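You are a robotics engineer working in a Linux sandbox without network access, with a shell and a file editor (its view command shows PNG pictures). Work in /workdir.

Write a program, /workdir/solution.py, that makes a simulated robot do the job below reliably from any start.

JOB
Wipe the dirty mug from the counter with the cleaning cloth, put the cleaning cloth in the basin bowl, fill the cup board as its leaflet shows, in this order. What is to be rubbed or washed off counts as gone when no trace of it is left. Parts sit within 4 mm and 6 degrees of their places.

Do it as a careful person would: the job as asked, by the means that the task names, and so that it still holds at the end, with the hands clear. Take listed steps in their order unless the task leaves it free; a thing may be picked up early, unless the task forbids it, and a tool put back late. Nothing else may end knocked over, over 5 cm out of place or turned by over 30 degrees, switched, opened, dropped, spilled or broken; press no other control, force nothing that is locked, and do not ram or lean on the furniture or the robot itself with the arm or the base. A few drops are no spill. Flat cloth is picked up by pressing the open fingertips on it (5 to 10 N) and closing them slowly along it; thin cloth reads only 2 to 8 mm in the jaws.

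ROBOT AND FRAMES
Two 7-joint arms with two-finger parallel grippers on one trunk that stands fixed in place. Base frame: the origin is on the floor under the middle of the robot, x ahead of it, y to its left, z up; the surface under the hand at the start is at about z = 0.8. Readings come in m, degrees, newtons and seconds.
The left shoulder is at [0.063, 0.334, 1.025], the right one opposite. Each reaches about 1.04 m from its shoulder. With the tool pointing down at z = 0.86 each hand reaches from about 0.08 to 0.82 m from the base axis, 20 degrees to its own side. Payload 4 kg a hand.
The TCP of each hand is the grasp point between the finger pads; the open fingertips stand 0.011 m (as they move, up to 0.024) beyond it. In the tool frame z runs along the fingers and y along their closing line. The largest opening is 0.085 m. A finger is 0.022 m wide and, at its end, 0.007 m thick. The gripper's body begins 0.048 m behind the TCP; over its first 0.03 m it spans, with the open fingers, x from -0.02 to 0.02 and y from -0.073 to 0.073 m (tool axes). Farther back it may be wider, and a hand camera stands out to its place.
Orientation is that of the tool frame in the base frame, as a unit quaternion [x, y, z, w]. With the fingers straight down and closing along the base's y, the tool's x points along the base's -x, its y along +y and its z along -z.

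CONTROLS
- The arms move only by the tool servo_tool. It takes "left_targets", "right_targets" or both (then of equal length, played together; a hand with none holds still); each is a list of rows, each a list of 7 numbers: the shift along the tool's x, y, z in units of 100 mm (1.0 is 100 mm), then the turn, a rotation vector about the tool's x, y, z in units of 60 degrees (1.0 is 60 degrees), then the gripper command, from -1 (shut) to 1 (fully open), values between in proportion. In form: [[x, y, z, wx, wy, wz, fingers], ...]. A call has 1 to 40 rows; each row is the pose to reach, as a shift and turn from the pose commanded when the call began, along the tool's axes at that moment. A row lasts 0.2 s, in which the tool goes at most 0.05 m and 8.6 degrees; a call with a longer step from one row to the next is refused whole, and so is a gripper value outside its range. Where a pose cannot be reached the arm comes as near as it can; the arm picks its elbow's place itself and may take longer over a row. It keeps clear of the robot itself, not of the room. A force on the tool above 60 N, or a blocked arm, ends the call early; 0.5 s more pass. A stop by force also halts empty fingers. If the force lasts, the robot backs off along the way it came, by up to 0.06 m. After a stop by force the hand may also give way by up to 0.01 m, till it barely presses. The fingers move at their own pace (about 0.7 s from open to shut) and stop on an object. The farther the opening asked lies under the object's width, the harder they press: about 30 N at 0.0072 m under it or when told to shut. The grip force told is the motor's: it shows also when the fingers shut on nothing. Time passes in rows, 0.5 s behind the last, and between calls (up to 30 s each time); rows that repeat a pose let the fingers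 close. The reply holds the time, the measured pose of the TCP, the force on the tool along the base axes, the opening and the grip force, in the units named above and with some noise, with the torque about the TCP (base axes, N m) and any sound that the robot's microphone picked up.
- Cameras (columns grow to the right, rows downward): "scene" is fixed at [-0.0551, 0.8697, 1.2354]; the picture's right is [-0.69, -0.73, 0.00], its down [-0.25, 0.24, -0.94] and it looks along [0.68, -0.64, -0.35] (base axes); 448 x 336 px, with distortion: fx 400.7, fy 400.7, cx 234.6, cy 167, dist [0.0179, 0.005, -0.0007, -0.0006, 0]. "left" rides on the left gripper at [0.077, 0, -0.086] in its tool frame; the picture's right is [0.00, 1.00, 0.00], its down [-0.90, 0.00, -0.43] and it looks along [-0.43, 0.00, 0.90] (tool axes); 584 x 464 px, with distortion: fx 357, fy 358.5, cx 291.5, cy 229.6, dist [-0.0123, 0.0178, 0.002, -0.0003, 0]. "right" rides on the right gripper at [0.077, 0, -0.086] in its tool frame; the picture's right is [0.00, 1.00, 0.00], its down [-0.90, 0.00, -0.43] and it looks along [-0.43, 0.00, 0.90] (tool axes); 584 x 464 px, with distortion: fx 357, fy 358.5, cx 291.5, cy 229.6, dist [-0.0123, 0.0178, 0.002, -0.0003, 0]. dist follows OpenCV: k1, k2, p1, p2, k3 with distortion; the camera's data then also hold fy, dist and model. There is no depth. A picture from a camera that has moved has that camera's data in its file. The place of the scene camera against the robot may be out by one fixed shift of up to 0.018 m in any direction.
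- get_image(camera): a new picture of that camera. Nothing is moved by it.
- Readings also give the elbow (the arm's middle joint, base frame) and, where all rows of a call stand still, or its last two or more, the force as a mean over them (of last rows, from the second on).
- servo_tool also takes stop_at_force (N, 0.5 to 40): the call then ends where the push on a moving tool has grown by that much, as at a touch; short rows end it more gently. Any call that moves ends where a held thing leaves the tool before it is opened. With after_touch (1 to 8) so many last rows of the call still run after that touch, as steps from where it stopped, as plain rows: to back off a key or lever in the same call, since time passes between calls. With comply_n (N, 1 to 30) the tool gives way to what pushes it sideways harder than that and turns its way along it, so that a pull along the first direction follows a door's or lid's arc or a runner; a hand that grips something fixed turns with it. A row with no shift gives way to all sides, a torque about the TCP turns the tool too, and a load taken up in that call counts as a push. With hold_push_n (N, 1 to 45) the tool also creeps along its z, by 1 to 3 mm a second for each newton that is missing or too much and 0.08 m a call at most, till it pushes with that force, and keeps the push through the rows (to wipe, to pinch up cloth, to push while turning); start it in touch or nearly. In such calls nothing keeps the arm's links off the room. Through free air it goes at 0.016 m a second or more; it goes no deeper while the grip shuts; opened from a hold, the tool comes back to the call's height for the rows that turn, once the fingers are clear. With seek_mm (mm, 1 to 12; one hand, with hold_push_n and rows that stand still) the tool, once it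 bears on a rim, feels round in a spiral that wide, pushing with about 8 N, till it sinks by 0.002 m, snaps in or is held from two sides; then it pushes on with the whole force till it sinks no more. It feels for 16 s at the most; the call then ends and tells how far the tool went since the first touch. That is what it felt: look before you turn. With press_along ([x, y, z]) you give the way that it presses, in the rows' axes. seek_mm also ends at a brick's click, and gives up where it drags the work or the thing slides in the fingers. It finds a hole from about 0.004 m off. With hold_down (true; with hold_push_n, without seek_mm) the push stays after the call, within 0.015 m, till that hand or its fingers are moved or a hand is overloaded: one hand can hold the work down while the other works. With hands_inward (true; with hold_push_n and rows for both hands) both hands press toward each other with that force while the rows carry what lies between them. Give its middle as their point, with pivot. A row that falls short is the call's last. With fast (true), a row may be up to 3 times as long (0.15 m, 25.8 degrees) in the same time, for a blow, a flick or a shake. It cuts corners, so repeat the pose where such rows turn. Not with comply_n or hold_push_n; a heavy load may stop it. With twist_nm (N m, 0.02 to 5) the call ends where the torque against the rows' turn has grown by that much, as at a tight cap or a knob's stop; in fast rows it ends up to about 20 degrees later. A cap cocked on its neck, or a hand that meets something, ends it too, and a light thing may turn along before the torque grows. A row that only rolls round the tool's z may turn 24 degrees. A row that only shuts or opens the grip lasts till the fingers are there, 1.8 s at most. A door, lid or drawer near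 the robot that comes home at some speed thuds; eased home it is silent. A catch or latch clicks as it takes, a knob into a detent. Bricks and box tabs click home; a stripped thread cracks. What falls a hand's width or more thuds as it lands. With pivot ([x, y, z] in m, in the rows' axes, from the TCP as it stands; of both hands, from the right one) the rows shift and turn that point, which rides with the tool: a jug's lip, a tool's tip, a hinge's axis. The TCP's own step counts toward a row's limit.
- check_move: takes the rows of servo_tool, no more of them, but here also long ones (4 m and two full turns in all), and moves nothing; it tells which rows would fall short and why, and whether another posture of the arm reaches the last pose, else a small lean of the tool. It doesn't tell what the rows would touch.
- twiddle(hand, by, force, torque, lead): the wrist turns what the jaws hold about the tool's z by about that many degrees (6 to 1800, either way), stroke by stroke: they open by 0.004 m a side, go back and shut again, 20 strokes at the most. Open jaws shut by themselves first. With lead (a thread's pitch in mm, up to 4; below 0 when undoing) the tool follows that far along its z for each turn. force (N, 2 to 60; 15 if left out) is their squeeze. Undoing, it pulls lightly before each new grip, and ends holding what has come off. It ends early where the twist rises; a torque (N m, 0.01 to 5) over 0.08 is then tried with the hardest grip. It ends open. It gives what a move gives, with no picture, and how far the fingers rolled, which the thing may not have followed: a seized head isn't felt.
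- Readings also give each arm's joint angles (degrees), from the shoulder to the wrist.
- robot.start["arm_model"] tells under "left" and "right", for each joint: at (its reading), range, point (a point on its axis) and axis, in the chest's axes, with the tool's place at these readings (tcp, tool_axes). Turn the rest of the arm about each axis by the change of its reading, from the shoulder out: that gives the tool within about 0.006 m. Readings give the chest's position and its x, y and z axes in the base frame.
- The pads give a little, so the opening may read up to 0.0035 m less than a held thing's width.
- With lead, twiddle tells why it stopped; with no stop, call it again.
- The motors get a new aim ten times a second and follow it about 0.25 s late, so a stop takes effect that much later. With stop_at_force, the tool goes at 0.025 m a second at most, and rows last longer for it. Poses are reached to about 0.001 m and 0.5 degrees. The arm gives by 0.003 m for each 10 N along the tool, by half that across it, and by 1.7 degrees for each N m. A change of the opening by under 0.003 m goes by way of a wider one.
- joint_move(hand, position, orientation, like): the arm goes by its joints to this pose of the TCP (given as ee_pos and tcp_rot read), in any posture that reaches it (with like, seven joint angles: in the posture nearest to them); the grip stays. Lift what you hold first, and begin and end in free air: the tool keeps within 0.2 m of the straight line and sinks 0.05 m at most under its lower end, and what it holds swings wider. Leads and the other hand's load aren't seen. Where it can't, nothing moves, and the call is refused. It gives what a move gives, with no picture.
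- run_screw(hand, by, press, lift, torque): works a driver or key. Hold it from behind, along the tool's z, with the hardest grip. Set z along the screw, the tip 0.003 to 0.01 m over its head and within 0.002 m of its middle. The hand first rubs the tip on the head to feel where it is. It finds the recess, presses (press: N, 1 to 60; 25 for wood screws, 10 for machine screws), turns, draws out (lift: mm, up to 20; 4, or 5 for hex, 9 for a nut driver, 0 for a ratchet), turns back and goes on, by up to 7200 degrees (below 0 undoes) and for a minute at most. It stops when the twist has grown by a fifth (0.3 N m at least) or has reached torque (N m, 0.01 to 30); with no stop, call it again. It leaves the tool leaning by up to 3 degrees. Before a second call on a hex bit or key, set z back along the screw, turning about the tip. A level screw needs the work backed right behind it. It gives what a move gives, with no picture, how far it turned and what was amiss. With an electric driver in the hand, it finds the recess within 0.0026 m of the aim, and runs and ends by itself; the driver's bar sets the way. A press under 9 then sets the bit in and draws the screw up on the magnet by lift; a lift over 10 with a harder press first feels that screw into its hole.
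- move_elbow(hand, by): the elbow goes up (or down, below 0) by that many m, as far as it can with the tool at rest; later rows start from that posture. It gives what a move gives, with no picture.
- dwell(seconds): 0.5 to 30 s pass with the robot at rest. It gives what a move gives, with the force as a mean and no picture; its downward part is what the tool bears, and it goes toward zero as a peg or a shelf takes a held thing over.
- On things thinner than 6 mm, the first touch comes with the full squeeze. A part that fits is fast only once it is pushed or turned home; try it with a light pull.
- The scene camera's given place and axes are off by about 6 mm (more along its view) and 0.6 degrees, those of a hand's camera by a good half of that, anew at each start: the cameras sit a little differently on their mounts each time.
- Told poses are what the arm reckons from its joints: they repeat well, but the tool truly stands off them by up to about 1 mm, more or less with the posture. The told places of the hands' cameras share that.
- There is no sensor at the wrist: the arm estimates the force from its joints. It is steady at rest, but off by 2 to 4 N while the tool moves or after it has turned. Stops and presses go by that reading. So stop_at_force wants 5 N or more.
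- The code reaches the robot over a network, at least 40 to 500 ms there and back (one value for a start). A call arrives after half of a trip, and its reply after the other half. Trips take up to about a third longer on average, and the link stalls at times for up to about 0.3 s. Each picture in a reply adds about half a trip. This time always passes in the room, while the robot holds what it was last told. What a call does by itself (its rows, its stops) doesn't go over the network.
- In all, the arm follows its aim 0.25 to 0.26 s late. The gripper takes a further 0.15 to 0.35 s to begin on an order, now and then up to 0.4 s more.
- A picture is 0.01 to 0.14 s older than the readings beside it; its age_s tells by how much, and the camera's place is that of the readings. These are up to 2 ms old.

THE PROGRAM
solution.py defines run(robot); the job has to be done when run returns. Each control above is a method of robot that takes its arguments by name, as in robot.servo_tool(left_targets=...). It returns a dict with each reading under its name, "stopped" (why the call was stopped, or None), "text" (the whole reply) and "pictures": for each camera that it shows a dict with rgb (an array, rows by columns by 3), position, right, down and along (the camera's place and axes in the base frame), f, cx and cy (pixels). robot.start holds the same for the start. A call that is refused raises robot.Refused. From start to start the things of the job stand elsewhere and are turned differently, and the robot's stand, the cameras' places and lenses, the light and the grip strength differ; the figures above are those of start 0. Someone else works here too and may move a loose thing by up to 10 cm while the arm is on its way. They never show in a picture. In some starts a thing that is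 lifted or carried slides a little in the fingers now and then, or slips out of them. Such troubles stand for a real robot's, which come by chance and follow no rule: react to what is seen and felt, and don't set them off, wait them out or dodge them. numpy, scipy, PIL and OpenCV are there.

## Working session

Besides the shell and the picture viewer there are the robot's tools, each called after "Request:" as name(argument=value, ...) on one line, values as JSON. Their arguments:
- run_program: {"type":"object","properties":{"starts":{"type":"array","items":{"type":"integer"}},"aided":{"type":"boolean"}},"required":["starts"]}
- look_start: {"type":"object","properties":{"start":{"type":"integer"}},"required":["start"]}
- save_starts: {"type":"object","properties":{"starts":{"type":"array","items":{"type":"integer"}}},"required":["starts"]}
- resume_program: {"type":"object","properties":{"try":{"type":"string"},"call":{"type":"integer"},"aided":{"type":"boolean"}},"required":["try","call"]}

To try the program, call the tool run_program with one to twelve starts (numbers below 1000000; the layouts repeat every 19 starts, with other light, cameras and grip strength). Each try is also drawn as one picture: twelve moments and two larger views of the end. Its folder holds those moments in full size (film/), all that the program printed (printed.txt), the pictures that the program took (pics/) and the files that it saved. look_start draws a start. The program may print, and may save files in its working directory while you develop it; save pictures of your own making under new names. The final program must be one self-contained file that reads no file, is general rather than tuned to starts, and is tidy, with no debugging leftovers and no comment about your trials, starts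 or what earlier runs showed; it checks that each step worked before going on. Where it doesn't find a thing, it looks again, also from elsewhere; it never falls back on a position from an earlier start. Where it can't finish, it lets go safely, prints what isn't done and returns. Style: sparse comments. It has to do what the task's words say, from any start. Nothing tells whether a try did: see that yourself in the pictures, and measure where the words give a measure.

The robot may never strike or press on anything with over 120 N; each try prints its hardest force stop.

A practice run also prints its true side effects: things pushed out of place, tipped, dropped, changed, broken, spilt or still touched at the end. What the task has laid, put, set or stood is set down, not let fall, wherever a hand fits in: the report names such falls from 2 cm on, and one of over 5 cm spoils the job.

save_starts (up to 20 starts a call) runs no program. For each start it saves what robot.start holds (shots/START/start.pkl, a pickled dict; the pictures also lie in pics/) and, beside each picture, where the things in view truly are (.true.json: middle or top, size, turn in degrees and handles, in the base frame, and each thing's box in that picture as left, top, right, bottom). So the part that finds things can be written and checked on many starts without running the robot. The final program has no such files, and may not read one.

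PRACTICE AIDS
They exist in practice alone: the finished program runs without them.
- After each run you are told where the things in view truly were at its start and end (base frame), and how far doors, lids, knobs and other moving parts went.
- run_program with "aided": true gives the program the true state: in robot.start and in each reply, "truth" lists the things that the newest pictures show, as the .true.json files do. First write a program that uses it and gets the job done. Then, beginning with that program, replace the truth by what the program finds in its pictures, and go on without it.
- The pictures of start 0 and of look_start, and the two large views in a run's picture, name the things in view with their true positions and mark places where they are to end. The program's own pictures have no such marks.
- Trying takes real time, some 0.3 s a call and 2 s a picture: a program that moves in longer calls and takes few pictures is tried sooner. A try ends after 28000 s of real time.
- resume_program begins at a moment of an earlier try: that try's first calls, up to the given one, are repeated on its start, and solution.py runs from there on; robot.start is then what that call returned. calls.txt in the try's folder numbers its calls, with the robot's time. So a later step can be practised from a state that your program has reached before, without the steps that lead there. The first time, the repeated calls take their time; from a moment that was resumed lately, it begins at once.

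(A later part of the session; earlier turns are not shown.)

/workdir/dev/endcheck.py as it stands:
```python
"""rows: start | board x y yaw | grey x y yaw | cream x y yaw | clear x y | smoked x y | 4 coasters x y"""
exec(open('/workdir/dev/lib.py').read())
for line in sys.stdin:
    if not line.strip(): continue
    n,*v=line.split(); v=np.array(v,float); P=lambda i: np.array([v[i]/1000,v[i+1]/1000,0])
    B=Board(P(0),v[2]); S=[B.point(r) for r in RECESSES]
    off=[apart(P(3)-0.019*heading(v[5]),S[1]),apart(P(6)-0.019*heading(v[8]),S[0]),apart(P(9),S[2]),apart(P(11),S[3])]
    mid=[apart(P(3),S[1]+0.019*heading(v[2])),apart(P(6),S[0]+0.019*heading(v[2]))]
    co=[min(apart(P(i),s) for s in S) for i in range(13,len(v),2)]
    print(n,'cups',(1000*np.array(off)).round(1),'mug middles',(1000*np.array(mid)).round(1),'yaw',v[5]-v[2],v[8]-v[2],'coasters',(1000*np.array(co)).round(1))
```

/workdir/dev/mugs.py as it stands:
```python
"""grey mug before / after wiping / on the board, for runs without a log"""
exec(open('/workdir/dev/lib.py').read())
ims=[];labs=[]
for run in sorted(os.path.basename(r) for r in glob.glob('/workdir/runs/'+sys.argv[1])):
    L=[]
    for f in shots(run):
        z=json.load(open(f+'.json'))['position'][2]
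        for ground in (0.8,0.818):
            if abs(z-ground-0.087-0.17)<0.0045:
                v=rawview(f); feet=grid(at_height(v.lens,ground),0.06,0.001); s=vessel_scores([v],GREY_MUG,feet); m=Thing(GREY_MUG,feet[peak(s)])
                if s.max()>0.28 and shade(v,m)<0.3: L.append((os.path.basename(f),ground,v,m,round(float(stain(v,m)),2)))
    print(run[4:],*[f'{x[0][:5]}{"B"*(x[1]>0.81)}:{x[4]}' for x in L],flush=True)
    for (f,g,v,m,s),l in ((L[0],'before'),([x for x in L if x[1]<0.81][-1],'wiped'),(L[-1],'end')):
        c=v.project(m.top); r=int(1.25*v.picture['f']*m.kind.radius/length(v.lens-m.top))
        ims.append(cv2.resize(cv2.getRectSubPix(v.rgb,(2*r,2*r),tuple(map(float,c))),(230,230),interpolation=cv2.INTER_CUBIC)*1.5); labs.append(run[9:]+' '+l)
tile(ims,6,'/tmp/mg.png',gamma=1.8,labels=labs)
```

Request:
run_program(starts=[19000,19001,19002,19003,19008,19012,19013,19014,19015,19017,19018,19022], aided=false)

```text
start 19000: the program ran to its end; ended at 686 s after 295 calls; force stops 0; side effects: none; picture: runs/019_start19000/film.png
truly, at the start (base frame, m): cleaning cloth middle [0.735, -0.382, 0.815], its own corners [[0.678, -0.374, 0.822], [0.762, -0.396, 0.834], [0.796, -0.313, 0.804], [0.715, -0.307, 0.813]], 41% lying open; mug middle [0.442, -0.179, 0.844], turned -88.0 degrees; basin bowl top [0.845, 0.0, 0.828], turned -90.0 degrees; cup board middle [0.613, 0.404, 0.81], turned -90.0 degrees; steel coaster middle [0.386, 0.116, 0.812], turned -1.0 degrees; mug middle [0.403, -0.045, 0.844], turned 177.0 degrees; steel coaster middle [0.387, 0.23, 0.812], turned -1.0 degrees; steel coaster middle [0.389, 0.344, 0.812], turned -1.0 degrees; clear glass middle [0.405, -0.314, 0.843], turned 171.0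 degrees; steel coaster middle [0.391, 0.458, 0.812], turned -1.0 degrees; smoked glass middle [0.529, -0.342, 0.844], turned 130.0 degrees; long tray middle [0.388, 0.287, 0.804], turned -91.0 degrees; towel middle [0.647, -0.014, 0.841], its own corners [[0.559, 0.173, 0.809], [0.519, -0.188, 0.809], [0.756, -0.195, 0.834], [0.756, 0.169, 0.832]], 45% lying open
truly, at the end (base frame, m): cleaning cloth middle [0.84, -0.087, 0.847], its own corners [[0.868, -0.069, 0.831], [0.869, -0.082, 0.875], [0.86, -0.063, 0.831], [0.821, -0.062, 0.833]], 30% lying open; mug middle [0.691, 0.319, 0.862], turned -89.0 degrees; basin bowl top [0.845, 0.0, 0.828], turned -90.0 degrees; cup board middle [0.613, 0.404, 0.81], turned -90.0 degrees; steel coaster middle [0.556, 0.338, 0.822], turned -3.0 degrees; mug middle [0.692, 0.453, 0.862], turned -92.0 degrees; steel coaster middle [0.557, 0.474, 0.822], turned -2.0 degrees; steel coaster middle [0.692, 0.337, 0.822], turned -1.0 degrees; clear glass middle [0.556, 0.473, 0.861], turned 168.0 degrees; steel coaster middle [0.692, 0.473, 0.822], turned -1.0 degrees; smoked glass middle [0.557, 0.337, 0.862], turned 118.0 degrees; hairbrush middle [0.626, 0.613, 0.82], turned -42.0 degrees; long tray middle [0.388, 0.287, 0.804], turned -91.0 degrees
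truly, parts that move: tap lever turns from 0 (shut) to 24 (open) degrees: -0 at the start, -0 to -0 on the way, -0 at the end; tap heat collar turns from -45 (shut) to 45 (open) degrees: -33 at the start, -33 to -33 on the way, -33 at the end; pop-up plug slides from 0 (shut) to 11 (open) mm: -0 at the start, -0 to -0 on the way, -0 at the end; dish soap pump slides from 0 (shut) to 14 (open) mm: -0 at the start, -0 to -0 on the way, -0 at the end; top right vanity drawer slides from 0 (shut) to 465 (open) mm: 0 at the start, 0 to 0 on the way, 0 at the end; top left vanity drawer slides from 0 (shut) to 465 (open) mm: 0 at the start, 0 to 0 on the way, 0 at the end; second right vanity drawer slides from 0 (shut) to 465 (open) mm: 0 at the start, 0 to 0 on the way, 0 at the end; hand wash pump slides from 0 (shut) to 14 (open) mm: -0 at the start, -0 to -0 on the way, -0 at the end
Done.

start 19001: the program ran to its end; ended at 784 s after 356 calls; force stops 0; side effects: none; picture: runs/019_start19001/film.png
truly, at the start (base frame, m): cleaning cloth middle [0.835, -0.382, 0.815], its own corners [[0.778, -0.374, 0.822], [0.862, -0.396, 0.834], [0.896, -0.313, 0.804], [0.815, -0.307, 0.813]], 41% lying open; mug middle [0.451, -0.193, 0.844], turned -113.0 degrees; basin bowl top [0.945, 0.0, 0.828], turned -90.0 degrees; cup board middle [0.756, 0.372, 0.81], turned -86.0 degrees; steel coaster middle [0.461, 0.173, 0.812], turned -6.0 degrees; mug middle [0.464, -0.024, 0.844], turned -102.0 degrees; steel coaster middle [0.472, 0.286, 0.812], turned -6.0 degrees; steel coaster middle [0.484, 0.399, 0.812], turned -6.0 degrees; clear glass middle [0.569, -0.436, 0.843], turned 90.0 degrees; steel coaster middle [0.495, 0.513, 0.812],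 turned -6.0 degrees; smoked glass middle [0.619, -0.319, 0.844], turned 9.0 degrees; long tray middle [0.478, 0.343, 0.804], turned -96.0 degrees; towel middle [0.747, -0.014, 0.841], its own corners [[0.659, 0.173, 0.809], [0.619, -0.188, 0.809], [0.856, -0.195, 0.834], [0.856, 0.169, 0.832]], 45% lying open
truly, at the end (base frame, m): cleaning cloth middle [0.951, -0.111, 0.848], its own corners [[0.971, -0.088, 0.831], [1.024, -0.128, 0.868], [1.061, -0.09, 0.837], [0.912, -0.098, 0.836]], 28% lying open; mug middle [0.808, 0.32, 0.862], turned -85.0 degrees; basin bowl top [0.945, 0.0, 0.828], turned -90.0 degrees; cup board middle [0.726, 0.401, 0.81], turned -87.0 degrees; steel coaster middle [0.666, 0.465, 0.822], turned -9.0 degrees; mug middle [0.804, 0.453, 0.862], turned -89.0 degrees; steel coaster middle [0.673, 0.33, 0.822], turned -13.0 degrees; steel coaster middle [0.802, 0.473, 0.822], turned -6.0 degrees; clear glass middle [0.666, 0.465, 0.861], turned 86.0 degrees; steel coaster middle [0.809, 0.337, 0.822], turned -7.0 degrees; smoked glass middle [0.673, 0.33, 0.862], turned 9.0 degrees; long tray middle [0.478, 0.343, 0.804], turned -96.0 degrees; hairbrush middle [0.726, 0.613, 0.82], turned -42.0 degrees
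truly, parts that move: dish soap pump slides from 0 (shut) to 14 (open) mm: -0 at the start, -0 to -0 on the way, -0 at the end; top right vanity drawer slides from 0 (shut) to 465 (open) mm: 0 at the start, 0 to 0 on the way, 0 at the end; top left vanity drawer slides from 0 (shut) to 465 (open) mm: 0 at the start, 0 to 0 on the way, 0 at the end; pop-up plug slides from 0 (shut) to 11 (open) mm: -0 at the start, -0 to -0 on the way, -0 at the end; tap lever turns from 0 (shut) to 24 (open) degrees: -0 at the start, -0 to -0 on the way, -0 at the end; tap heat collar turns from -45 (shut) to 45 (open) degrees: -33 at the start, -33 to -33 on the way, -33 at the end; second right vanity drawer slides from 0 (shut) to 465 (open) mm: 0 at the start, 0 to 0 on the way, 0 at the end; hand wash pump slides from 0 (shut) to 14 (open) mm: -0 at the start, -0 to -0 on the way, -0 at the end
Done.

start 19002: the program ran to its end; ended at 869 s after 344 calls; force stops 0; side effects: none; picture: runs/019_start19002/film.png
truly, at the start (base frame, m): cleaning cloth middle [0.735, -0.482, 0.815], its own corners [[0.678, -0.474, 0.822], [0.762, -0.496, 0.834], [0.795, -0.413, 0.804], [0.715, -0.407, 0.813]], 41% lying open; mug middle [0.338, -0.308, 0.844], turned -88.0 degrees; basin bowl top [0.845, -0.1, 0.828], turned -90.0 degrees; cup board middle [0.65, 0.279, 0.81], turned -87.0 degrees; steel coaster middle [0.359, 0.014, 0.812], turned 0.0 degrees; mug middle [0.371, -0.139, 0.844], turned -11.0 degrees; steel coaster middle [0.36, 0.128, 0.812], turned 0.0 degrees; steel coaster middle [0.36, 0.242, 0.812], turned 0.0 degrees; clear glass middle [0.405, -0.474, 0.843], turned 64.0 degrees; steel coaster middle [0.36, 0.356, 0.812], turned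 0.0 degrees; smoked glass middle [0.484, -0.343, 0.844], turned -103.0 degrees; long tray middle [0.36, 0.185, 0.804], turned -90.0 degrees; towel middle [0.647, -0.114, 0.841], its own corners [[0.559, 0.073, 0.809], [0.519, -0.288, 0.809], [0.756, -0.295, 0.834], [0.756, 0.069, 0.832]], 45% lying open
truly, at the end (base frame, m): cleaning cloth middle [0.857, -0.19, 0.845], its own corners [[0.783, -0.21, 0.831], [0.889, -0.221, 0.831], [0.894, -0.173, 0.834], [0.816, -0.163, 0.832]], 30% lying open; mug middle [0.732, 0.218, 0.862], turned -88.0 degrees; basin bowl top [0.845, -0.1, 0.828], turned -90.0 degrees; cup board middle [0.651, 0.3, 0.81], turned -87.0 degrees; steel coaster middle [0.591, 0.365, 0.822], turned -1.0 degrees; mug middle [0.727, 0.354, 0.862], turned -85.0 degrees; steel coaster middle [0.598, 0.23, 0.822], turned 0.0 degrees; steel coaster middle [0.726, 0.372, 0.822], turned 0.0 degrees; clear glass middle [0.591, 0.365, 0.861], turned 54.0 degrees; steel coaster middle [0.733, 0.237, 0.822], turned 30.0 degrees; smoked glass middle [0.597, 0.231, 0.862], turned -105.0 degrees; hairbrush middle [0.626, 0.513, 0.82], turned -42.0 degrees; top right vanity drawer middle [0.5, -0.554, 0.678], slid to 0.0 (shut 0.0, open 0.465)
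truly, parts that move: top right vanity drawer slides from 0 (shut) to 465 (open) mm: 0 at the start, 0 to 0 on the way, 0 at the end; tap lever turns from 0 (shut) to 24 (open) degrees: -0 at the start, -0 to -0 on the way, -0 at the end; tap heat collar turns from -45 (shut) to 45 (open) degrees: -33 at the start, -33 to -33 on the way, -33 at the end; pop-up plug slides from 0 (shut) to 11 (open) mm: -0 at the start, -0 to -0 on the way, -0 at the end; dish soap pump slides from 0 (shut) to 14 (open) mm: -0 at the start, -0 to -0 on the way, -0 at the end; top left vanity drawer slides from 0 (shut) to 465 (open) mm: 0 at the start, 0 to 0 on the way, 0 at the end; second left vanity drawer slides from 0 (shut) to 465 (open) mm: 0 at the start, 0 to 0 on the way, 0 at the end; second right vanity drawer slides from 0 (shut) to 465 (open) mm: 0 at the start, 0 to 0 on the way, 0 at the end
Done.

start 19003: the program ran to its end; ended at 654 s after 268 calls; force stops 0; side effects: none; picture: runs/019_start19003/film.png
truly, at the start (base frame, m): cleaning cloth middle [0.685, -0.332, 0.815], its own corners [[0.628, -0.324, 0.822], [0.712, -0.346, 0.834], [0.745, -0.263, 0.804], [0.665, -0.257, 0.813]], 41% lying open; mug middle [0.375, -0.209, 0.844], turned 12.0 degrees; basin bowl top [0.795, 0.05, 0.828], turned -90.0 degrees; cup board middle [0.587, 0.433, 0.81], turned 93.0 degrees; steel coaster middle [0.352, 0.225, 0.812], turned 36.0 degrees; mug middle [0.39, -0.007, 0.844], turned -128.0 degrees; steel coaster middle [0.328, 0.345, 0.812], turned 5.0 degrees; steel coaster middle [0.317, 0.458, 0.812], turned 5.0 degrees; clear glass middle [0.325, -0.41, 0.843], turned -85.0 degrees; steel coaster middle [0.306, 0.572, 0.812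], turned 5.0 degrees; smoked glass middle [0.439, -0.417, 0.844], turned 35.0 degrees; towel middle [0.597, 0.036, 0.841], its own corners [[0.509, 0.223, 0.809], [0.469, -0.138, 0.809], [0.706, -0.145, 0.834], [0.706, 0.219, 0.832]], 45% lying open; top right vanity drawer middle [0.45, -0.404, 0.678], slid to 0.0 (shut 0.0, open 0.465)
truly, at the end (base frame, m): cleaning cloth middle [0.794, -0.038, 0.85], its own corners [[0.808, -0.046, 0.83], [0.811, -0.07, 0.887], [0.891, -0.06, 0.832], [0.768, 0.027, 0.831]], 23% lying open; mug middle [0.503, 0.514, 0.862], turned 92.0 degrees; cup board middle [0.587, 0.433, 0.81], turned 93.0 degrees; steel coaster middle [0.504, 0.497, 0.822], turned 35.0 degrees; mug middle [0.511, 0.379, 0.862], turned 94.0 degrees; steel coaster middle [0.512, 0.361, 0.822], turned 5.0 degrees; steel coaster middle [0.639, 0.504, 0.822], turned 6.0 degrees; clear glass middle [0.647, 0.369, 0.861], turned -81.0 degrees; smoked glass middle [0.64, 0.504, 0.862], turned 37.0 degrees; hairbrush middle [0.576, 0.663, 0.82], turned -42.0 degrees; long tray middle [0.322, 0.402, 0.804], turned -85.0 degrees; dish soap pump middle [0.839, -0.558, 0.968], slid to -0.0 (shut 0.0, open 0.014); top left vanity drawer middle [0.45, 0.51, 0.678], slid to 0.0 (shut 0.0, open 0.465)
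truly, parts that move: top right vanity drawer slides from 0 (shut) to 465 (open) mm: 0 at the start, 0 to 0 on the way, 0 at the end; dish soap pump slides from 0 (shut) to 14 (open) mm: -0 at the start, -0 to -0 on the way, -0 at the end; top left vanity drawer slides from 0 (shut) to 465 (open) mm: 0 at the start, 0 to 0 on the way, 0 at the end; tap lever turns from 0 (shut) to 24 (open) degrees: -0 at the start, -0 to -0 on the way, -0 at the end; tap heat collar turns from -45 (shut) to 45 (open) degrees: -33 at the start, -33 to -33 on the way, -33 at the end; second left vanity drawer slides from 0 (shut) to 465 (open) mm: 0 at the start, 0 to 0 on the way, 0 at the end; pop-up plug slides from 0 (shut) to 11 (open) mm: -0 at the start, -0 to -0 on the way, -0 at the end; second right vanity drawer slides from 0 (shut) to 465 (open) mm: 0 at the start, 0 to 0 on the way, 0 at the end
Done.

start 19008: the program ran to its end; ended at 713 s after 296 calls; force stops 0; side effects: none; picture: runs/019_start19008/film.png
truly, at the start (base frame, m): cleaning cloth middle [0.685, -0.332, 0.815], its own corners [[0.628, -0.324, 0.822], [0.712, -0.346, 0.834], [0.746, -0.263, 0.804], [0.665, -0.257, 0.813]], 41% lying open; mug middle [0.298, -0.202, 0.844], turned 88.0 degrees; basin bowl top [0.795, 0.05, 0.828], turned -90.0 degrees; cup board middle [0.614, 0.427, 0.81], turned -85.0 degrees; steel coaster middle [0.32, 0.248, 0.812], turned -9.0 degrees; mug middle [0.311, 0.02, 0.844], turned 92.0 degrees; steel coaster middle [0.338, 0.361, 0.812], turned -9.0 degrees; steel coaster middle [0.356, 0.474, 0.812], turned -9.0 degrees; clear glass middle [0.467, -0.464, 0.843], turned -106.0 degrees; steel coaster middle [0.387, 0.586, 0.812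], turned 174.0 degrees; smoked glass middle [0.434, -0.227, 0.844], turned -101.0 degrees; towel middle [0.597, 0.036, 0.841], its own corners [[0.509, 0.223, 0.809], [0.469, -0.138, 0.809], [0.706, -0.145, 0.834], [0.706, 0.219, 0.832]], 45% lying open; top right vanity drawer middle [0.45, -0.404, 0.678], slid to 0.0 (shut 0.0, open 0.465)
truly, at the end (base frame, m): cleaning cloth middle [0.79, -0.052, 0.849], its own corners [[0.729, -0.076, 0.831], [0.838, -0.046, 0.83], [0.825, -0.058, 0.831], [0.79, 0.006, 0.845]], 23% lying open; mug middle [0.697, 0.375, 0.862], turned -88.0 degrees; basin bowl top [0.795, 0.05, 0.828], turned -90.0 degrees; cup board middle [0.613, 0.454, 0.81], turned -85.0 degrees; steel coaster middle [0.552, 0.518, 0.822], turned -9.0 degrees; mug middle [0.687, 0.51, 0.862], turned -87.0 degrees; steel coaster middle [0.562, 0.383, 0.822], turned -10.0 degrees; steel coaster middle [0.686, 0.528, 0.822], turned -9.0 degrees; clear glass middle [0.553, 0.517, 0.861], turned -110.0 degrees; steel coaster middle [0.697, 0.392, 0.822], turned 173.0 degrees; smoked glass middle [0.562, 0.383, 0.862], turned -105.0 degrees; hairbrush middle [0.576, 0.663, 0.82], turned -42.0 degrees; long tray middle [0.347, 0.417, 0.804], turned -99.0 degrees; top left vanity drawer middle [0.45, 0.51, 0.678], slid to 0.0 (shut 0.0, open 0.465)
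truly, parts that move: top right vanity drawer slides from 0 (shut) to 465 (open) mm: 0 at the start, 0 to 0 on the way, 0 at the end; dish soap pump slides from 0 (shut) to 14 (open) mm: -0 at the start, -0 to -0 on the way, -0 at the end; top left vanity drawer slides from 0 (shut) to 465 (open) mm: 0 at the start, 0 to 0 on the way, 0 at the end; tap lever turns from 0 (shut) to 24 (open) degrees: -0 at the start, -0 to -0 on the way, -0 at the end; tap heat collar turns from -45 (shut) to 45 (open) degrees: -33 at the start, -33 to -33 on the way, -33 at the end; pop-up plug slides from 0 (shut) to 11 (open) mm: -0 at the start, -0 to -0 on the way, -0 at the end; second right vanity drawer slides from 0 (shut) to 465 (open) mm: 0 at the start, 0 to 0 on the way, 0 at the end; second left vanity drawer slides from 0 (shut) to 465 (open) mm: 0 at the start, 0 to 0 on the way, 0 at the end
Done.

start 19012: the program ran to its end; ended at 738 s after 312 calls; force stops 0; side effects: none; picture: runs/019_start19012/film.png
truly, at the start (base frame, m): cleaning cloth middle [0.735, -0.382, 0.815], its own corners [[0.678, -0.374, 0.822], [0.762, -0.396, 0.834], [0.795, -0.313, 0.804], [0.715, -0.307, 0.813]], 41% lying open; mug middle [0.371, -0.206, 0.844], turned -117.0 degrees; basin bowl top [0.845, 0.0, 0.828], turned -90.0 degrees; cup board middle [0.647, 0.382, 0.81], turned -83.0 degrees; steel coaster middle [0.353, 0.14, 0.812], turned -8.0 degrees; mug middle [0.432, -0.041, 0.844], turned -25.0 degrees; steel coaster middle [0.369, 0.252, 0.812], turned -8.0 degrees; steel coaster middle [0.385, 0.365, 0.812], turned -8.0 degrees; clear glass middle [0.434, -0.404, 0.843], turned -55.0 degrees; steel coaster middle [0.401, 0.478,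 0.812], turned -8.0 degrees; smoked glass middle [0.523, -0.278, 0.844], turned 175.0 degrees; towel middle [0.647, -0.014, 0.841], its own corners [[0.559, 0.173, 0.809], [0.519, -0.188, 0.809], [0.756, -0.195, 0.834], [0.756, 0.169, 0.832]], 45% lying open; long tray middle [0.377, 0.309, 0.804], turned -98.0 degrees
truly, at the end (base frame, m): cleaning cloth middle [0.845, -0.081, 0.848], its own corners [[0.827, -0.105, 0.831], [0.865, -0.114, 0.888], [0.912, -0.108, 0.831], [0.806, -0.038, 0.831]], 24% lying open; mug middle [0.735, 0.319, 0.862], turned -84.0 degrees; cup board middle [0.647, 0.395, 0.81], turned -83.0 degrees; steel coaster middle [0.583, 0.456, 0.822], turned -9.0 degrees; mug middle [0.72, 0.454, 0.862], turned -83.0 degrees; steel coaster middle [0.6, 0.321, 0.822], turned -9.0 degrees; steel coaster middle [0.718, 0.471, 0.822], turned 0.0 degrees; clear glass middle [0.583, 0.456, 0.861], turned -57.0 degrees; steel coaster middle [0.734, 0.338, 0.822], turned -8.0 degrees; smoked glass middle [0.6, 0.322, 0.862], turned 174.0 degrees; hairbrush middle [0.626, 0.613, 0.82], turned -42.0 degrees; long tray middle [0.377, 0.309, 0.804], turned -98.0 degrees
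truly, parts that move: tap lever turns from 0 (shut) to 24 (open) degrees: -0 at the start, -0 to -0 on the way, -0 at the end; tap heat collar turns from -45 (shut) to 45 (open) degrees: -33 at the start, -33 to -33 on the way, -33 at the end; pop-up plug slides from 0 (shut) to 11 (open) mm: -0 at the start, -0 to -0 on the way, -0 at the end; dish soap pump slides from 0 (shut) to 14 (open) mm: -0 at the start, -0 to -0 on the way, -0 at the end; top right vanity drawer slides from 0 (shut) to 465 (open) mm: 0 at the start, 0 to 0 on the way, 0 at the end; top left vanity drawer slides from 0 (shut) to 465 (open) mm: 0 at the start, 0 to 0 on the way, 0 at the end; second right vanity drawer slides from 0 (shut) to 465 (open) mm: 0 at the start, 0 to 0 on the way, 0 at the end; hand wash pump slides from 0 (shut) to 14 (open) mm: -0 at the start, -0 to -0 on the way, -0 at the end
Done.

start 19013: the program ran to its end; ended at 739 s after 349 calls; force stops 0; side effects: none; picture: runs/019_start19013/film.png
truly, at the start (base frame, m): cleaning cloth middle [0.785, -0.332, 0.815], its own corners [[0.728, -0.324, 0.822], [0.812, -0.346, 0.834], [0.845, -0.263, 0.804], [0.765, -0.257, 0.813]], 41% lying open; mug middle [0.49, -0.169, 0.844], turned -99.0 degrees; basin bowl top [0.895, 0.05, 0.828], turned -90.0 degrees; cup board middle [0.699, 0.442, 0.81], turned -93.0 degrees; steel coaster middle [0.423, 0.189, 0.812], turned 70.0 degrees; mug middle [0.407, 0.028, 0.844], turned 164.0 degrees; steel coaster middle [0.431, 0.307, 0.812], turned 179.0 degrees; steel coaster middle [0.442, 0.428, 0.812], turned -3.0 degrees; clear glass middle [0.381, -0.323, 0.843], turned 47.0 degrees; steel coaster middle [0.448, 0.542, 0.812], turned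 -3.0 degrees; smoked glass middle [0.539, -0.342, 0.844], turned 24.0 degrees; towel middle [0.697, 0.036, 0.841], its own corners [[0.609, 0.223, 0.809], [0.569, -0.138, 0.809], [0.806, -0.145, 0.834], [0.806, 0.219, 0.832]], 45% lying open; long tray middle [0.439, 0.371, 0.804], turned -93.0 degrees
truly, at the end (base frame, m): cleaning cloth middle [0.897, -0.04, 0.846], its own corners [[0.914, -0.083, 0.831], [0.916, -0.096, 0.867], [0.994, -0.046, 0.833], [0.869, -0.009, 0.831]], 31% lying open; mug middle [0.753, 0.373, 0.862], turned -96.0 degrees; basin bowl top [0.895, 0.05, 0.828], turned -90.0 degrees; cup board middle [0.681, 0.463, 0.81], turned -93.0 degrees; steel coaster middle [0.622, 0.399, 0.822], turned 70.0 degrees; mug middle [0.763, 0.507, 0.862], turned -90.0 degrees; steel coaster middle [0.629, 0.534, 0.822], turned 177.0 degrees; steel coaster middle [0.756, 0.391, 0.822], turned -4.0 degrees; clear glass middle [0.629, 0.533, 0.861], turned 50.0 degrees; steel coaster middle [0.764, 0.527, 0.822], turned -3.0 degrees; smoked glass middle [0.622, 0.398, 0.862], turned 5.0 degrees; long tray middle [0.439, 0.371, 0.804], turned -93.0 degrees; hairbrush middle [0.676, 0.663, 0.82], turned -42.0 degrees
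truly, parts that move: dish soap pump slides from 0 (shut) to 14 (open) mm: -0 at the start, -0 to -0 on the way, -0 at the end; top right vanity drawer slides from 0 (shut) to 465 (open) mm: 0 at the start, 0 to 0 on the way, 0 at the end; top left vanity drawer slides from 0 (shut) to 465 (open) mm: 0 at the start, 0 to 0 on the way, 0 at the end; second left vanity drawer slides from 0 (shut) to 465 (open) mm: 0 at the start, 0 to 0 on the way, 0 at the end; pop-up plug slides from 0 (shut) to 11 (open) mm: -0 at the start, -0 to -0 on the way, -0 at the end; tap lever turns from 0 (shut) to 24 (open) degrees: -0 at the start, -0 to -0 on the way, -0 at the end; tap heat collar turns from -45 (shut) to 45 (open) degrees: -33 at the start, -33 to -33 on the way, -33 at the end; second right vanity drawer slides from 0 (shut) to 465 (open) mm: 0 at the start, 0 to 0 on the way, 0 at the end
Done.

start 19014: the program ran to its end; ended at 600 s after 245 calls; force stops 0; side effects: none; picture: runs/019_start19014/film.png
truly, at the start (base frame, m): cleaning cloth middle [0.735, -0.382, 0.815], its own corners [[0.678, -0.374, 0.822], [0.762, -0.396, 0.834], [0.795, -0.313, 0.804], [0.715, -0.307, 0.813]], 41% lying open; mug middle [0.347, -0.206, 0.844], turned -172.0 degrees; basin bowl top [0.845, 0.0, 0.828], turned -90.0 degrees; cup board middle [0.682, 0.381, 0.81], turned -87.0 degrees; steel coaster middle [0.468, -0.017, 0.808], turned 172.0 degrees; mug middle [0.306, -0.03, 0.844], turned -137.0 degrees; steel coaster middle [0.436, 0.201, 0.812], turned -142.0 degrees; steel coaster middle [0.432, 0.416, 0.812], turned -1.0 degrees; clear glass middle [0.341, -0.379, 0.843], turned 141.0 degrees; steel coaster middle [0.433, 0.53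, 0.812], turned -1.0 degrees; smoked glass middle [0.513, -0.29, 0.844], turned -87.0 degrees; towel middle [0.647, -0.014, 0.841], its own corners [[0.559, 0.173, 0.809], [0.519, -0.188, 0.809], [0.756, -0.195, 0.834], [0.756, 0.169, 0.832]], 45% lying open
truly, at the end (base frame, m): cleaning cloth middle [0.848, -0.076, 0.845], its own corners [[0.83, -0.071, 0.831], [0.889, -0.14, 0.86], [0.916, -0.119, 0.831], [0.791, -0.002, 0.831]], 28% lying open; mug middle [0.764, 0.322, 0.862], turned -87.0 degrees; basin bowl top [0.845, 0.0, 0.828], turned -90.0 degrees; cup board middle [0.682, 0.402, 0.81], turned -87.0 degrees; steel coaster middle [0.623, 0.467, 0.822], turned 171.0 degrees; mug middle [0.757, 0.454, 0.862], turned -88.0 degrees; steel coaster middle [0.63, 0.332, 0.822], turned -142.0 degrees; steel coaster middle [0.757, 0.474, 0.822], turned -1.0 degrees; clear glass middle [0.623, 0.468, 0.861], turned 140.0 degrees; steel coaster middle [0.764, 0.338, 0.822], turned -1.0 degrees; smoked glass middle [0.629, 0.333, 0.862], turned -89.0 degrees; hairbrush middle [0.626, 0.613, 0.82], turned -42.0 degrees; long tray middle [0.431, 0.359, 0.804], turned -91.0 degrees
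truly, parts that move: tap lever turns from 0 (shut) to 24 (open) degrees: -0 at the start, -0 to -0 on the way, -0 at the end; tap heat collar turns from -45 (shut) to 45 (open) degrees: -33 at the start, -33 to -33 on the way, -33 at the end; dish soap pump slides from 0 (shut) to 14 (open) mm: -0 at the start, -0 to -0 on the way, -0 at the end; hand wash pump slides from 0 (shut) to 14 (open) mm: -0 at the start, -0 to -0 on the way, -0 at the end; pop-up plug slides from 0 (shut) to 11 (open) mm: -0 at the start, -0 to -0 on the way, -0 at the end
Done.

start 19015: the program ran to its end; ended at 920 s after 413 calls; force stops 0; side effects: none; picture: runs/019_start19015/film.png
truly, at the start (base frame, m): cleaning cloth middle [0.735, -0.382, 0.815], its own corners [[0.678, -0.374, 0.822], [0.762, -0.396, 0.834], [0.795, -0.313, 0.804], [0.715, -0.307, 0.813]], 41% lying open; mug middle [0.403, -0.228, 0.844], turned -40.0 degrees; basin bowl top [0.845, 0.0, 0.828], turned -90.0 degrees; cup board middle [0.666, 0.378, 0.81], turned -91.0 degrees; steel coaster middle [0.364, 0.154, 0.812], turned -2.0 degrees; mug middle [0.411, -0.059, 0.844], turned -95.0 degrees; steel coaster middle [0.368, 0.267, 0.812], turned -2.0 degrees; steel coaster middle [0.372, 0.381, 0.812], turned -2.0 degrees; clear glass middle [0.357, -0.395, 0.843], turned 0.0 degrees; steel coaster middle [0.377, 0.495, 0.812], turned -2.0 degrees; smoked glass middle [0.473, -0.382, 0.844], turned -25.0 degrees; towel middle [0.647, -0.014, 0.841], its own corners [[0.559, 0.173, 0.809], [0.519, -0.188, 0.809], [0.756, -0.195, 0.834], [0.756, 0.169, 0.832]], 45% lying open; pop-up plug middle [0.89, 0.0, 0.839], slid to -0.0 (shut 0.0, open 0.011); long tray middle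 [0.37, 0.324, 0.804], turned -92.0 degrees
truly, at the end (base frame, m): cleaning cloth middle [0.851, -0.104, 0.847], its own corners [[0.848, -0.076, 0.832], [0.859, -0.043, 0.836], [0.907, -0.095, 0.832], [0.809, -0.068, 0.836]], 26% lying open; mug middle [0.744, 0.323, 0.862], turned -92.0 degrees; basin bowl top [0.845, 0.0, 0.828], turned -90.0 degrees; cup board middle [0.667, 0.409, 0.81], turned -91.0 degrees; steel coaster middle [0.61, 0.343, 0.822], turned -3.0 degrees; mug middle [0.749, 0.455, 0.862], turned -87.0 degrees; steel coaster middle [0.611, 0.479, 0.822], turned -3.0 degrees; steel coaster middle [0.745, 0.341, 0.822], turned 27.0 degrees; clear glass middle [0.612, 0.477, 0.861], turned -2.0 degrees; steel coaster middle [0.747, 0.476, 0.822], turned -1.0 degrees; smoked glass middle [0.61, 0.343, 0.862], turned -27.0 degrees; hairbrush middle [0.626, 0.613, 0.82], turned -42.0 degrees; long tray middle [0.37, 0.324, 0.804], turned -92.0 degrees
truly, parts that move: pop-up plug slides from 0 (shut) to 11 (open) mm: -0 at the start, -0 to -0 on the way, -0 at the end; tap lever turns from 0 (shut) to 24 (open) degrees: -0 at the start, -0 to -0 on the way, -0 at the end; tap heat collar turns from -45 (shut) to 45 (open) degrees: -33 at the start, -33 to -33 on the way, -33 at the end; dish soap pump slides from 0 (shut) to 14 (open) mm: -0 at the start, -0 to -0 on the way, -0 at the end; top right vanity drawer slides from 0 (shut) to 465 (open) mm: 0 at the start, 0 to 0 on the way, 0 at the end; top left vanity drawer slides from 0 (shut) to 465 (open) mm: 0 at the start, 0 to 0 on the way, 0 at the end; second right vanity drawer slides from 0 (shut) to 465 (open) mm: 0 at the start, 0 to 0 on the way, 0 at the end
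Done.

start 19017: the program ran to its end; ended at 741 s after 306 calls; force stops 0; side effects: none; picture: runs/019_start19017/film.png
truly, at the start (base frame, m): cleaning cloth middle [0.735, -0.432, 0.815], its own corners [[0.678, -0.424, 0.822], [0.762, -0.446, 0.834], [0.795, -0.363, 0.804], [0.715, -0.357, 0.813]], 41% lying open; mug middle [0.331, -0.258, 0.844], turned -95.0 degrees; basin bowl top [0.845, -0.05, 0.828], turned -90.0 degrees; cup board middle [0.62, 0.325, 0.81], turned -87.0 degrees; steel coaster middle [0.369, 0.04, 0.812], turned 0.0 degrees; mug middle [0.392, -0.11, 0.844], turned 13.0 degrees; steel coaster middle [0.369, 0.154, 0.812], turned 0.0 degrees; steel coaster middle [0.369, 0.268, 0.812], turned 0.0 degrees; clear glass middle [0.349, -0.483, 0.843], turned -74.0 degrees; steel coaster middle [0.369, 0.382, 0.812], turned 0.0 degrees; smoked glass middle [0.523, -0.512, 0.844], turned -32.0 degrees; towel middle [0.647, -0.064, 0.841], its own corners [[0.559, 0.123, 0.809], [0.519, -0.238, 0.809], [0.756, -0.245, 0.834], [0.756, 0.119, 0.832]], 45% lying open; long tray middle [0.369, 0.211, 0.804], turned -90.0 degrees; pop-up plug middle [0.89, -0.05, 0.839], slid to -0.0 (shut 0.0, open 0.011)
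truly, at the end (base frame, m): cleaning cloth middle [0.837, -0.13, 0.846], its own corners [[0.828, -0.169, 0.83], [0.849, -0.219, 0.831], [0.886, -0.123, 0.831], [0.831, -0.079, 0.833]], 31% lying open; mug middle [0.704, 0.274, 0.862], turned -88.0 degrees; cup board middle [0.62, 0.354, 0.81], turned -87.0 degrees; steel coaster middle [0.56, 0.419, 0.822], turned -1.0 degrees; mug middle [0.696, 0.409, 0.862], turned -86.0 degrees; steel coaster middle [0.569, 0.284, 0.822], turned -1.0 degrees; steel coaster middle [0.695, 0.428, 0.822], turned 1.0 degrees; clear glass middle [0.56, 0.419, 0.861], turned -76.0 degrees; steel coaster middle [0.704, 0.293, 0.822], turned 1.0 degrees; smoked glass middle [0.569, 0.284, 0.862], turned -34.0 degrees; hairbrush middle [0.626, 0.563, 0.82], turned -42.0 degrees
truly, parts that move: pop-up plug slides from 0 (shut) to 11 (open) mm: -0 at the start, -0 to -0 on the way, -0 at the end; tap lever turns from 0 (shut) to 24 (open) degrees: -0 at the start, -0 to -0 on the way, -0 at the end; tap heat collar turns from -45 (shut) to 45 (open) degrees: -33 at the start, -33 to -33 on the way, -33 at the end; dish soap pump slides from 0 (shut) to 14 (open) mm: -0 at the start, -0 to -0 on the way, -0 at the end; top right vanity drawer slides from 0 (shut) to 465 (open) mm: 0 at the start, 0 to 0 on the way, 0 at the end; hand wash pump slides from 0 (shut) to 14 (open) mm: -0 at the start, -0 to -0 on the way, -0 at the end; top left vanity drawer slides from 0 (shut) to 465 (open) mm: 0 at the start, 0 to 0 on the way, 0 at the end; second left vanity drawer slides from 0 (shut) to 465 (open) mm: 0 at the start, 0 to 0 on the way, 0 at the end
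Done.

start 19018: the program ran to its end; ended at 803 s after 338 calls; force stops 0; side effects: none; picture: runs/019_start19018/film.png
truly, at the start (base frame, m): cleaning cloth middle [0.685, -0.382, 0.815], its own corners [[0.628, -0.374, 0.822], [0.712, -0.396, 0.834], [0.745, -0.313, 0.804], [0.665, -0.307, 0.813]], 41% lying open; mug middle [0.386, -0.253, 0.844], turned 142.0 degrees; basin bowl top [0.795, 0.0, 0.828], turned -90.0 degrees; cup board middle [0.624, 0.373, 0.81], turned -89.0 degrees; steel coaster middle [0.304, 0.072, 0.812], turned -4.0 degrees; mug middle [0.395, -0.074, 0.844], turned 176.0 degrees; steel coaster middle [0.312, 0.186, 0.812], turned -4.0 degrees; steel coaster middle [0.32, 0.3, 0.812], turned -4.0 degrees; clear glass middle [0.262, -0.397, 0.843], turned -87.0 degrees; steel coaster middle [0.328, 0.413, 0.812], turned -4.0 degrees; smoked glass middle [0.367, -0.394, 0.844], turned 3.0 degrees; towel middle [0.597, -0.014, 0.841], its own corners [[0.509, 0.173, 0.809], [0.469, -0.188, 0.809], [0.706, -0.195, 0.834], [0.706, 0.169, 0.832]], 45% lying open
truly, at the end (base frame, m): cleaning cloth middle [0.789, -0.095, 0.846], its own corners [[0.792, -0.078, 0.831], [0.842, -0.115, 0.875], [0.846, -0.089, 0.83], [0.758, -0.054, 0.835]], 29% lying open; mug middle [0.703, 0.319, 0.862], turned -90.0 degrees; basin bowl top [0.795, 0.0, 0.828], turned -90.0 degrees; cup board middle [0.624, 0.404, 0.81], turned -89.0 degrees; steel coaster middle [0.568, 0.47, 0.822], turned -4.0 degrees; mug middle [0.701, 0.453, 0.862], turned -91.0 degrees; steel coaster middle [0.569, 0.335, 0.822], turned -5.0 degrees; steel coaster middle [0.703, 0.472, 0.822], turned -40.0 degrees; clear glass middle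 [0.567, 0.472, 0.861], turned -87.0 degrees; steel coaster middle [0.704, 0.337, 0.822], turned -5.0 degrees; smoked glass middle [0.568, 0.336, 0.862], turned 4.0 degrees; hairbrush middle [0.576, 0.613, 0.82], turned -42.0 degrees; dish soap pump middle [0.839, -0.608, 0.968], slid to -0.0 (shut 0.0, open 0.014)
truly, parts that move: dish soap pump slides from 0 (shut) to 14 (open) mm: -0 at the start, -0 to -0 on the way, -0 at the end; tap lever turns from 0 (shut) to 24 (open) degrees: -0 at the start, -0 to -0 on the way, -0 at the end; tap heat collar turns from -45 (shut) to 45 (open) degrees: -33 at the start, -33 to -33 on the way, -33 at the end; pop-up plug slides from 0 (shut) to 11 (open) mm: -0 at the start, -0 to -0 on the way, -0 at the end; top right vanity drawer slides from 0 (shut) to 465 (open) mm: 0 at the start, 0 to 0 on the way, 0 at the end; top left vanity drawer slides from 0 (shut) to 465 (open) mm: 0 at the start, 0 to 0 on the way, 0 at the end; second right vanity drawer slides from 0 (shut) to 465 (open) mm: 0 at the start, 0 to 0 on the way, 0 at the end
Trouble: the coaster slipped from the fingers
Trouble: the coaster slipped from the fingers
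Done.

start 19022: the program ran to its end; ended at 649 s after 278 calls; force stops 0; side effects: none; picture: runs/019_start19022/film.png
truly, at the start (base frame, m): cleaning cloth middle [0.685, -0.332, 0.815], its own corners [[0.628, -0.324, 0.822], [0.712, -0.346, 0.834], [0.745, -0.263, 0.804], [0.665, -0.257, 0.813]], 41% lying open; mug middle [0.375, -0.209, 0.844], turned 12.0 degrees; basin bowl top [0.795, 0.05, 0.828], turned -90.0 degrees; cup board middle [0.587, 0.433, 0.81], turned 93.0 degrees; steel coaster middle [0.352, 0.225, 0.812], turned 36.0 degrees; mug middle [0.39, -0.007, 0.844], turned -128.0 degrees; steel coaster middle [0.328, 0.345, 0.812], turned 5.0 degrees; steel coaster middle [0.317, 0.458, 0.812], turned 5.0 degrees; clear glass middle [0.325, -0.41, 0.843], turned -85.0 degrees; steel coaster middle [0.306, 0.572, 0.812], turned 5.0 degrees; smoked glass middle [0.439, -0.417, 0.844], turned 35.0 degrees; towel middle [0.597, 0.036, 0.841], its own corners [[0.509, 0.223, 0.809], [0.469, -0.138, 0.809], [0.706, -0.145, 0.834], [0.706, 0.219, 0.832]], 45% lying open; long tray middle [0.322, 0.402, 0.804], turned -85.0 degrees
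truly, at the end (base frame, m): cleaning cloth middle [0.789, -0.013, 0.85], its own corners [[0.769, -0.032, 0.83], [0.81, -0.053, 0.882], [0.887, -0.041, 0.831], [0.756, 0.028, 0.837]], 24% lying open; mug middle [0.504, 0.514, 0.862], turned 92.0 degrees; cup board middle [0.587, 0.433, 0.81], turned 93.0 degrees; steel coaster middle [0.505, 0.497, 0.822], turned 35.0 degrees; mug middle [0.511, 0.379, 0.862], turned 93.0 degrees; steel coaster middle [0.511, 0.362, 0.822], turned 3.0 degrees; steel coaster middle [0.64, 0.504, 0.822], turned 7.0 degrees; clear glass middle [0.646, 0.37, 0.861], turned -86.0 degrees; steel coaster middle [0.646, 0.369, 0.822], turned 12.0 degrees; smoked glass middle [0.641, 0.504, 0.862], turned 35.0 degrees; long tray middle [0.322, 0.402, 0.804], turned -85.0 degrees; top left vanity drawer middle [0.45, 0.51, 0.678], slid to 0.0 (shut 0.0, open 0.465)
truly, parts that move: top left vanity drawer slides from 0 (shut) to 465 (open) mm: 0 at the start, 0 to 0 on the way, 0 at the end; tap lever turns from 0 (shut) to 24 (open) degrees: -0 at the start, -0 to -0 on the way, -0 at the end; tap heat collar turns from -45 (shut) to 45 (open) degrees: -33 at the start, -33 to -33 on the way, -33 at the end; top right vanity drawer slides from 0 (shut) to 465 (open) mm: 0 at the start, 0 to 0 on the way, 0 at the end; pop-up plug slides from 0 (shut) to 11 (open) mm: -0 at the start, -0 to -0 on the way, -0 at the end; second left vanity drawer slides from 0 (shut) to 465 (open) mm: 0 at the start, 0 to 0 on the way, 0 at the end; third left vanity drawer slides from 0 (shut) to 465 (open) mm: 0 at the start, 0 to 0 on the way, 0 at the end
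Trouble: the coaster slipped from the fingers
Done.
```

```bash
cd /workdir; python3 dev/endcheck.py <<'E'
19000 613 404 -90 691 319 -89 692 453 -92 556 473 557 337 556 338 557 474 692 337 692 473
19001 726 401 -87 808 320 -85 804 453 -89 666 465 673 330 666 465 673 330 802 473 809 337
19002 651 300 -87 732 218 -88 727 354 -85 591 365 597 231 591 365 598 230 726 372 733 237
19003 587 433 93 503 514 92 511 379 94 647 369 640 504 504 497 512 361 639 504
19008 613 454 -85 697 375 -88 687 510 -87 553 517 562 383 552 518 562 383 686 528 697 392
19012 647 395 -83 735 319 -84 720 454 -83 583 456 600 322 583 456 600 321 718 471 734 338
19013 681 463 -93 753 373 -96 763 507 -90 629 533 622 398 622 399 629 534 756 391 764 527
19014 682 402 -87 764 322 -87 757 454 -88 623 468 629 333 623 467 630 332 757 474 764 338
19015 667 409 -91 744 323 -92 749 455 -87 612 477 610 343 610 343 611 479 745 341 747 476
19017 620 354 -87 704 274 -88 696 409 -86 560 419 569 284 560 419 569 284 695 428 704 293
19018 624 404 -89 703 319 -90 701 453 -91 567 472 568 336 568 470 569 335 703 472 704 337
19022 587 433 93 504 514 92 511 379 93 646 370 641 504 505 497 511 362 640 504 646 369
E
python3 dev/mugs.py '019*'
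```

```text
19000 cups [2.  0.8 1.8 0.5] mug middles [1.8 0.5] yaw 1.0 -2.0 coasters [1.8 2.5 0.5 1.5]
19001 cups [2.4 2.4 0.7 0.9] mug middles [1.9 1.7] yaw 2.0 -2.0 coasters [0.7 0.9 0.8 0.9]
19002 cups [2.1 1.7 0.8 2.1] mug middles [2.4 1.5] yaw -1.0 2.0 coasters [0.8 0.7 0.6 0.5]
19003 cups [1.6 1.6 0.7 0.9] mug middles [1.4 1.5] yaw -1.0 1.0 coasters [0.9 0.6 0.8]
19008 cups [1.3 0.9 1.8 1.6] mug middles [2.3 0.9] yaw -3.0 -2.0 coasters [1.8 1.6 0.2 1.7]
19012 cups [0.7 1.3 0.8 0.9] mug middles [1.  1.3] yaw -1.0 0.0 coasters [0.8 0.4 1.  0.5]
19013 cups [1.4 0.5 0.5 0.7] mug middles [2.4 0.6] yaw -3.0 3.0 coasters [0.7 0.8 0.6 0.9]
19014 cups [2.7 1.2 1.6 1.5] mug middles [2.7 1.5] yaw 0.0 -1.0 coasters [0.7 0.5 0.6 0.8]
19015 cups [1.9 1.4 0.5 0.5] mug middles [1.9 2.4] yaw -1.0 4.0 coasters [0.5 1.9 0.9 0.9]
19017 cups [2.4 2.5 0.8 1.4] mug middles [2.3 2.5] yaw -1.0 1.0 coasters [0.8 1.4 2.5 2.8]
19018 cups [1.2 1.  1.5 1.3] mug middles [1.5 1.4] yaw -1.0 -2.0 coasters [1.3 0.6 1.5 0.9]
19022 cups [1.3 1.5 1.5 1.7] mug middles [1.3 1.5] yaw -1.0 0.0 coasters [0.8 0.8 0.9 0.7]
start19000 046_l:0.62 049_l:0.62 070_l:0.59 098_l:0.11 101_l:0.1 118_l:0.1 247_l:0.08 263_lB:0.02 278_lB:0.01 334_lB:0.02
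start19001 045_l:0.66 048_l:0.65 067_r:0.61 099_l:0.01 101_l:0.02 120_l:0.01 269_r:0.06 284_l:0.13 299_lB:-0.01 314_lB:0.02 398_lB:0.02
start19002 046_l:0.6 049_l:0.62 069_l:0.61 099_l:0.2 102_l:0.2 119_l:0.2 121_l:0.2 138_l:0.21 304_r:0.27 319_l:0.21 334_lB:0.03 387_lB:0.03
start19003 045_l:0.65 048_l:0.64 067_l:0.64 095_l:0.09 098_l:0.1 115_l:0.09 214_l:0.09 230_lB:0.06 306_lB:0.07
start19008 045_l:0.62 048_l:0.6 064_l:0.64 095_l:0.54 097_l:0.53 117_l:0.14 119_l:0.13 138_l:0.13 230_l:0.14 232_l:0.15 248_lB:-0.06 333_lB:-0.07
start19012 045_l:0.64 048_l:0.65 068_l:0.62 095_l:0.53 098_l:0.53 115_l:0.05 117_l:0.04 134_l:0.03 252_r:0.05 268_l:0.16 282_lB:-0.0 296_l:0.15 311_lB:0.0 352_lB:0.0
start19013 045_l:0.64 048_l:0.63 067_l:0.63 098_l:-0.01 100_l:-0.0 121_l:0.01 289_l:-0.02 305_lB:-0.04 389_lB:-0.0
start19014 046_l:0.62 049_l:0.61 068_l:0.64 098_l:0.11 100_l:0.1 118_l:0.11 226_l:0.1 242_lB:-0.08 281_lB:-0.05
start19015 046_l:0.62 049_l:0.63 069_l:0.64 099_l:0.16 101_l:0.12 119_l:0.13 273_r:0.17 288_l:0.12 303_lB:-0.06 458_lB:-0.04
start19017 046_l:0.65 049_l:0.65 068_r:0.62 097_l:0.13 100_l:0.05 119_l:0.07 246_r:0.1 262_l:0.17 276_lB:0.04 346_lB:0.05
start19018 046_l:0.6 049_l:0.59 069_l:0.6 100_l:0.1 102_l:0.1 123_l:0.08 323_l:0.08 340_lB:-0.03 380_lB:-0.05
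start19022 045_l:0.58 048_l:0.58 067_l:0.62 095_l:0.03 098_l:0.04 115_l:0.03 242_l:0.03 258_lB:0.02 316_lB:0.04
```

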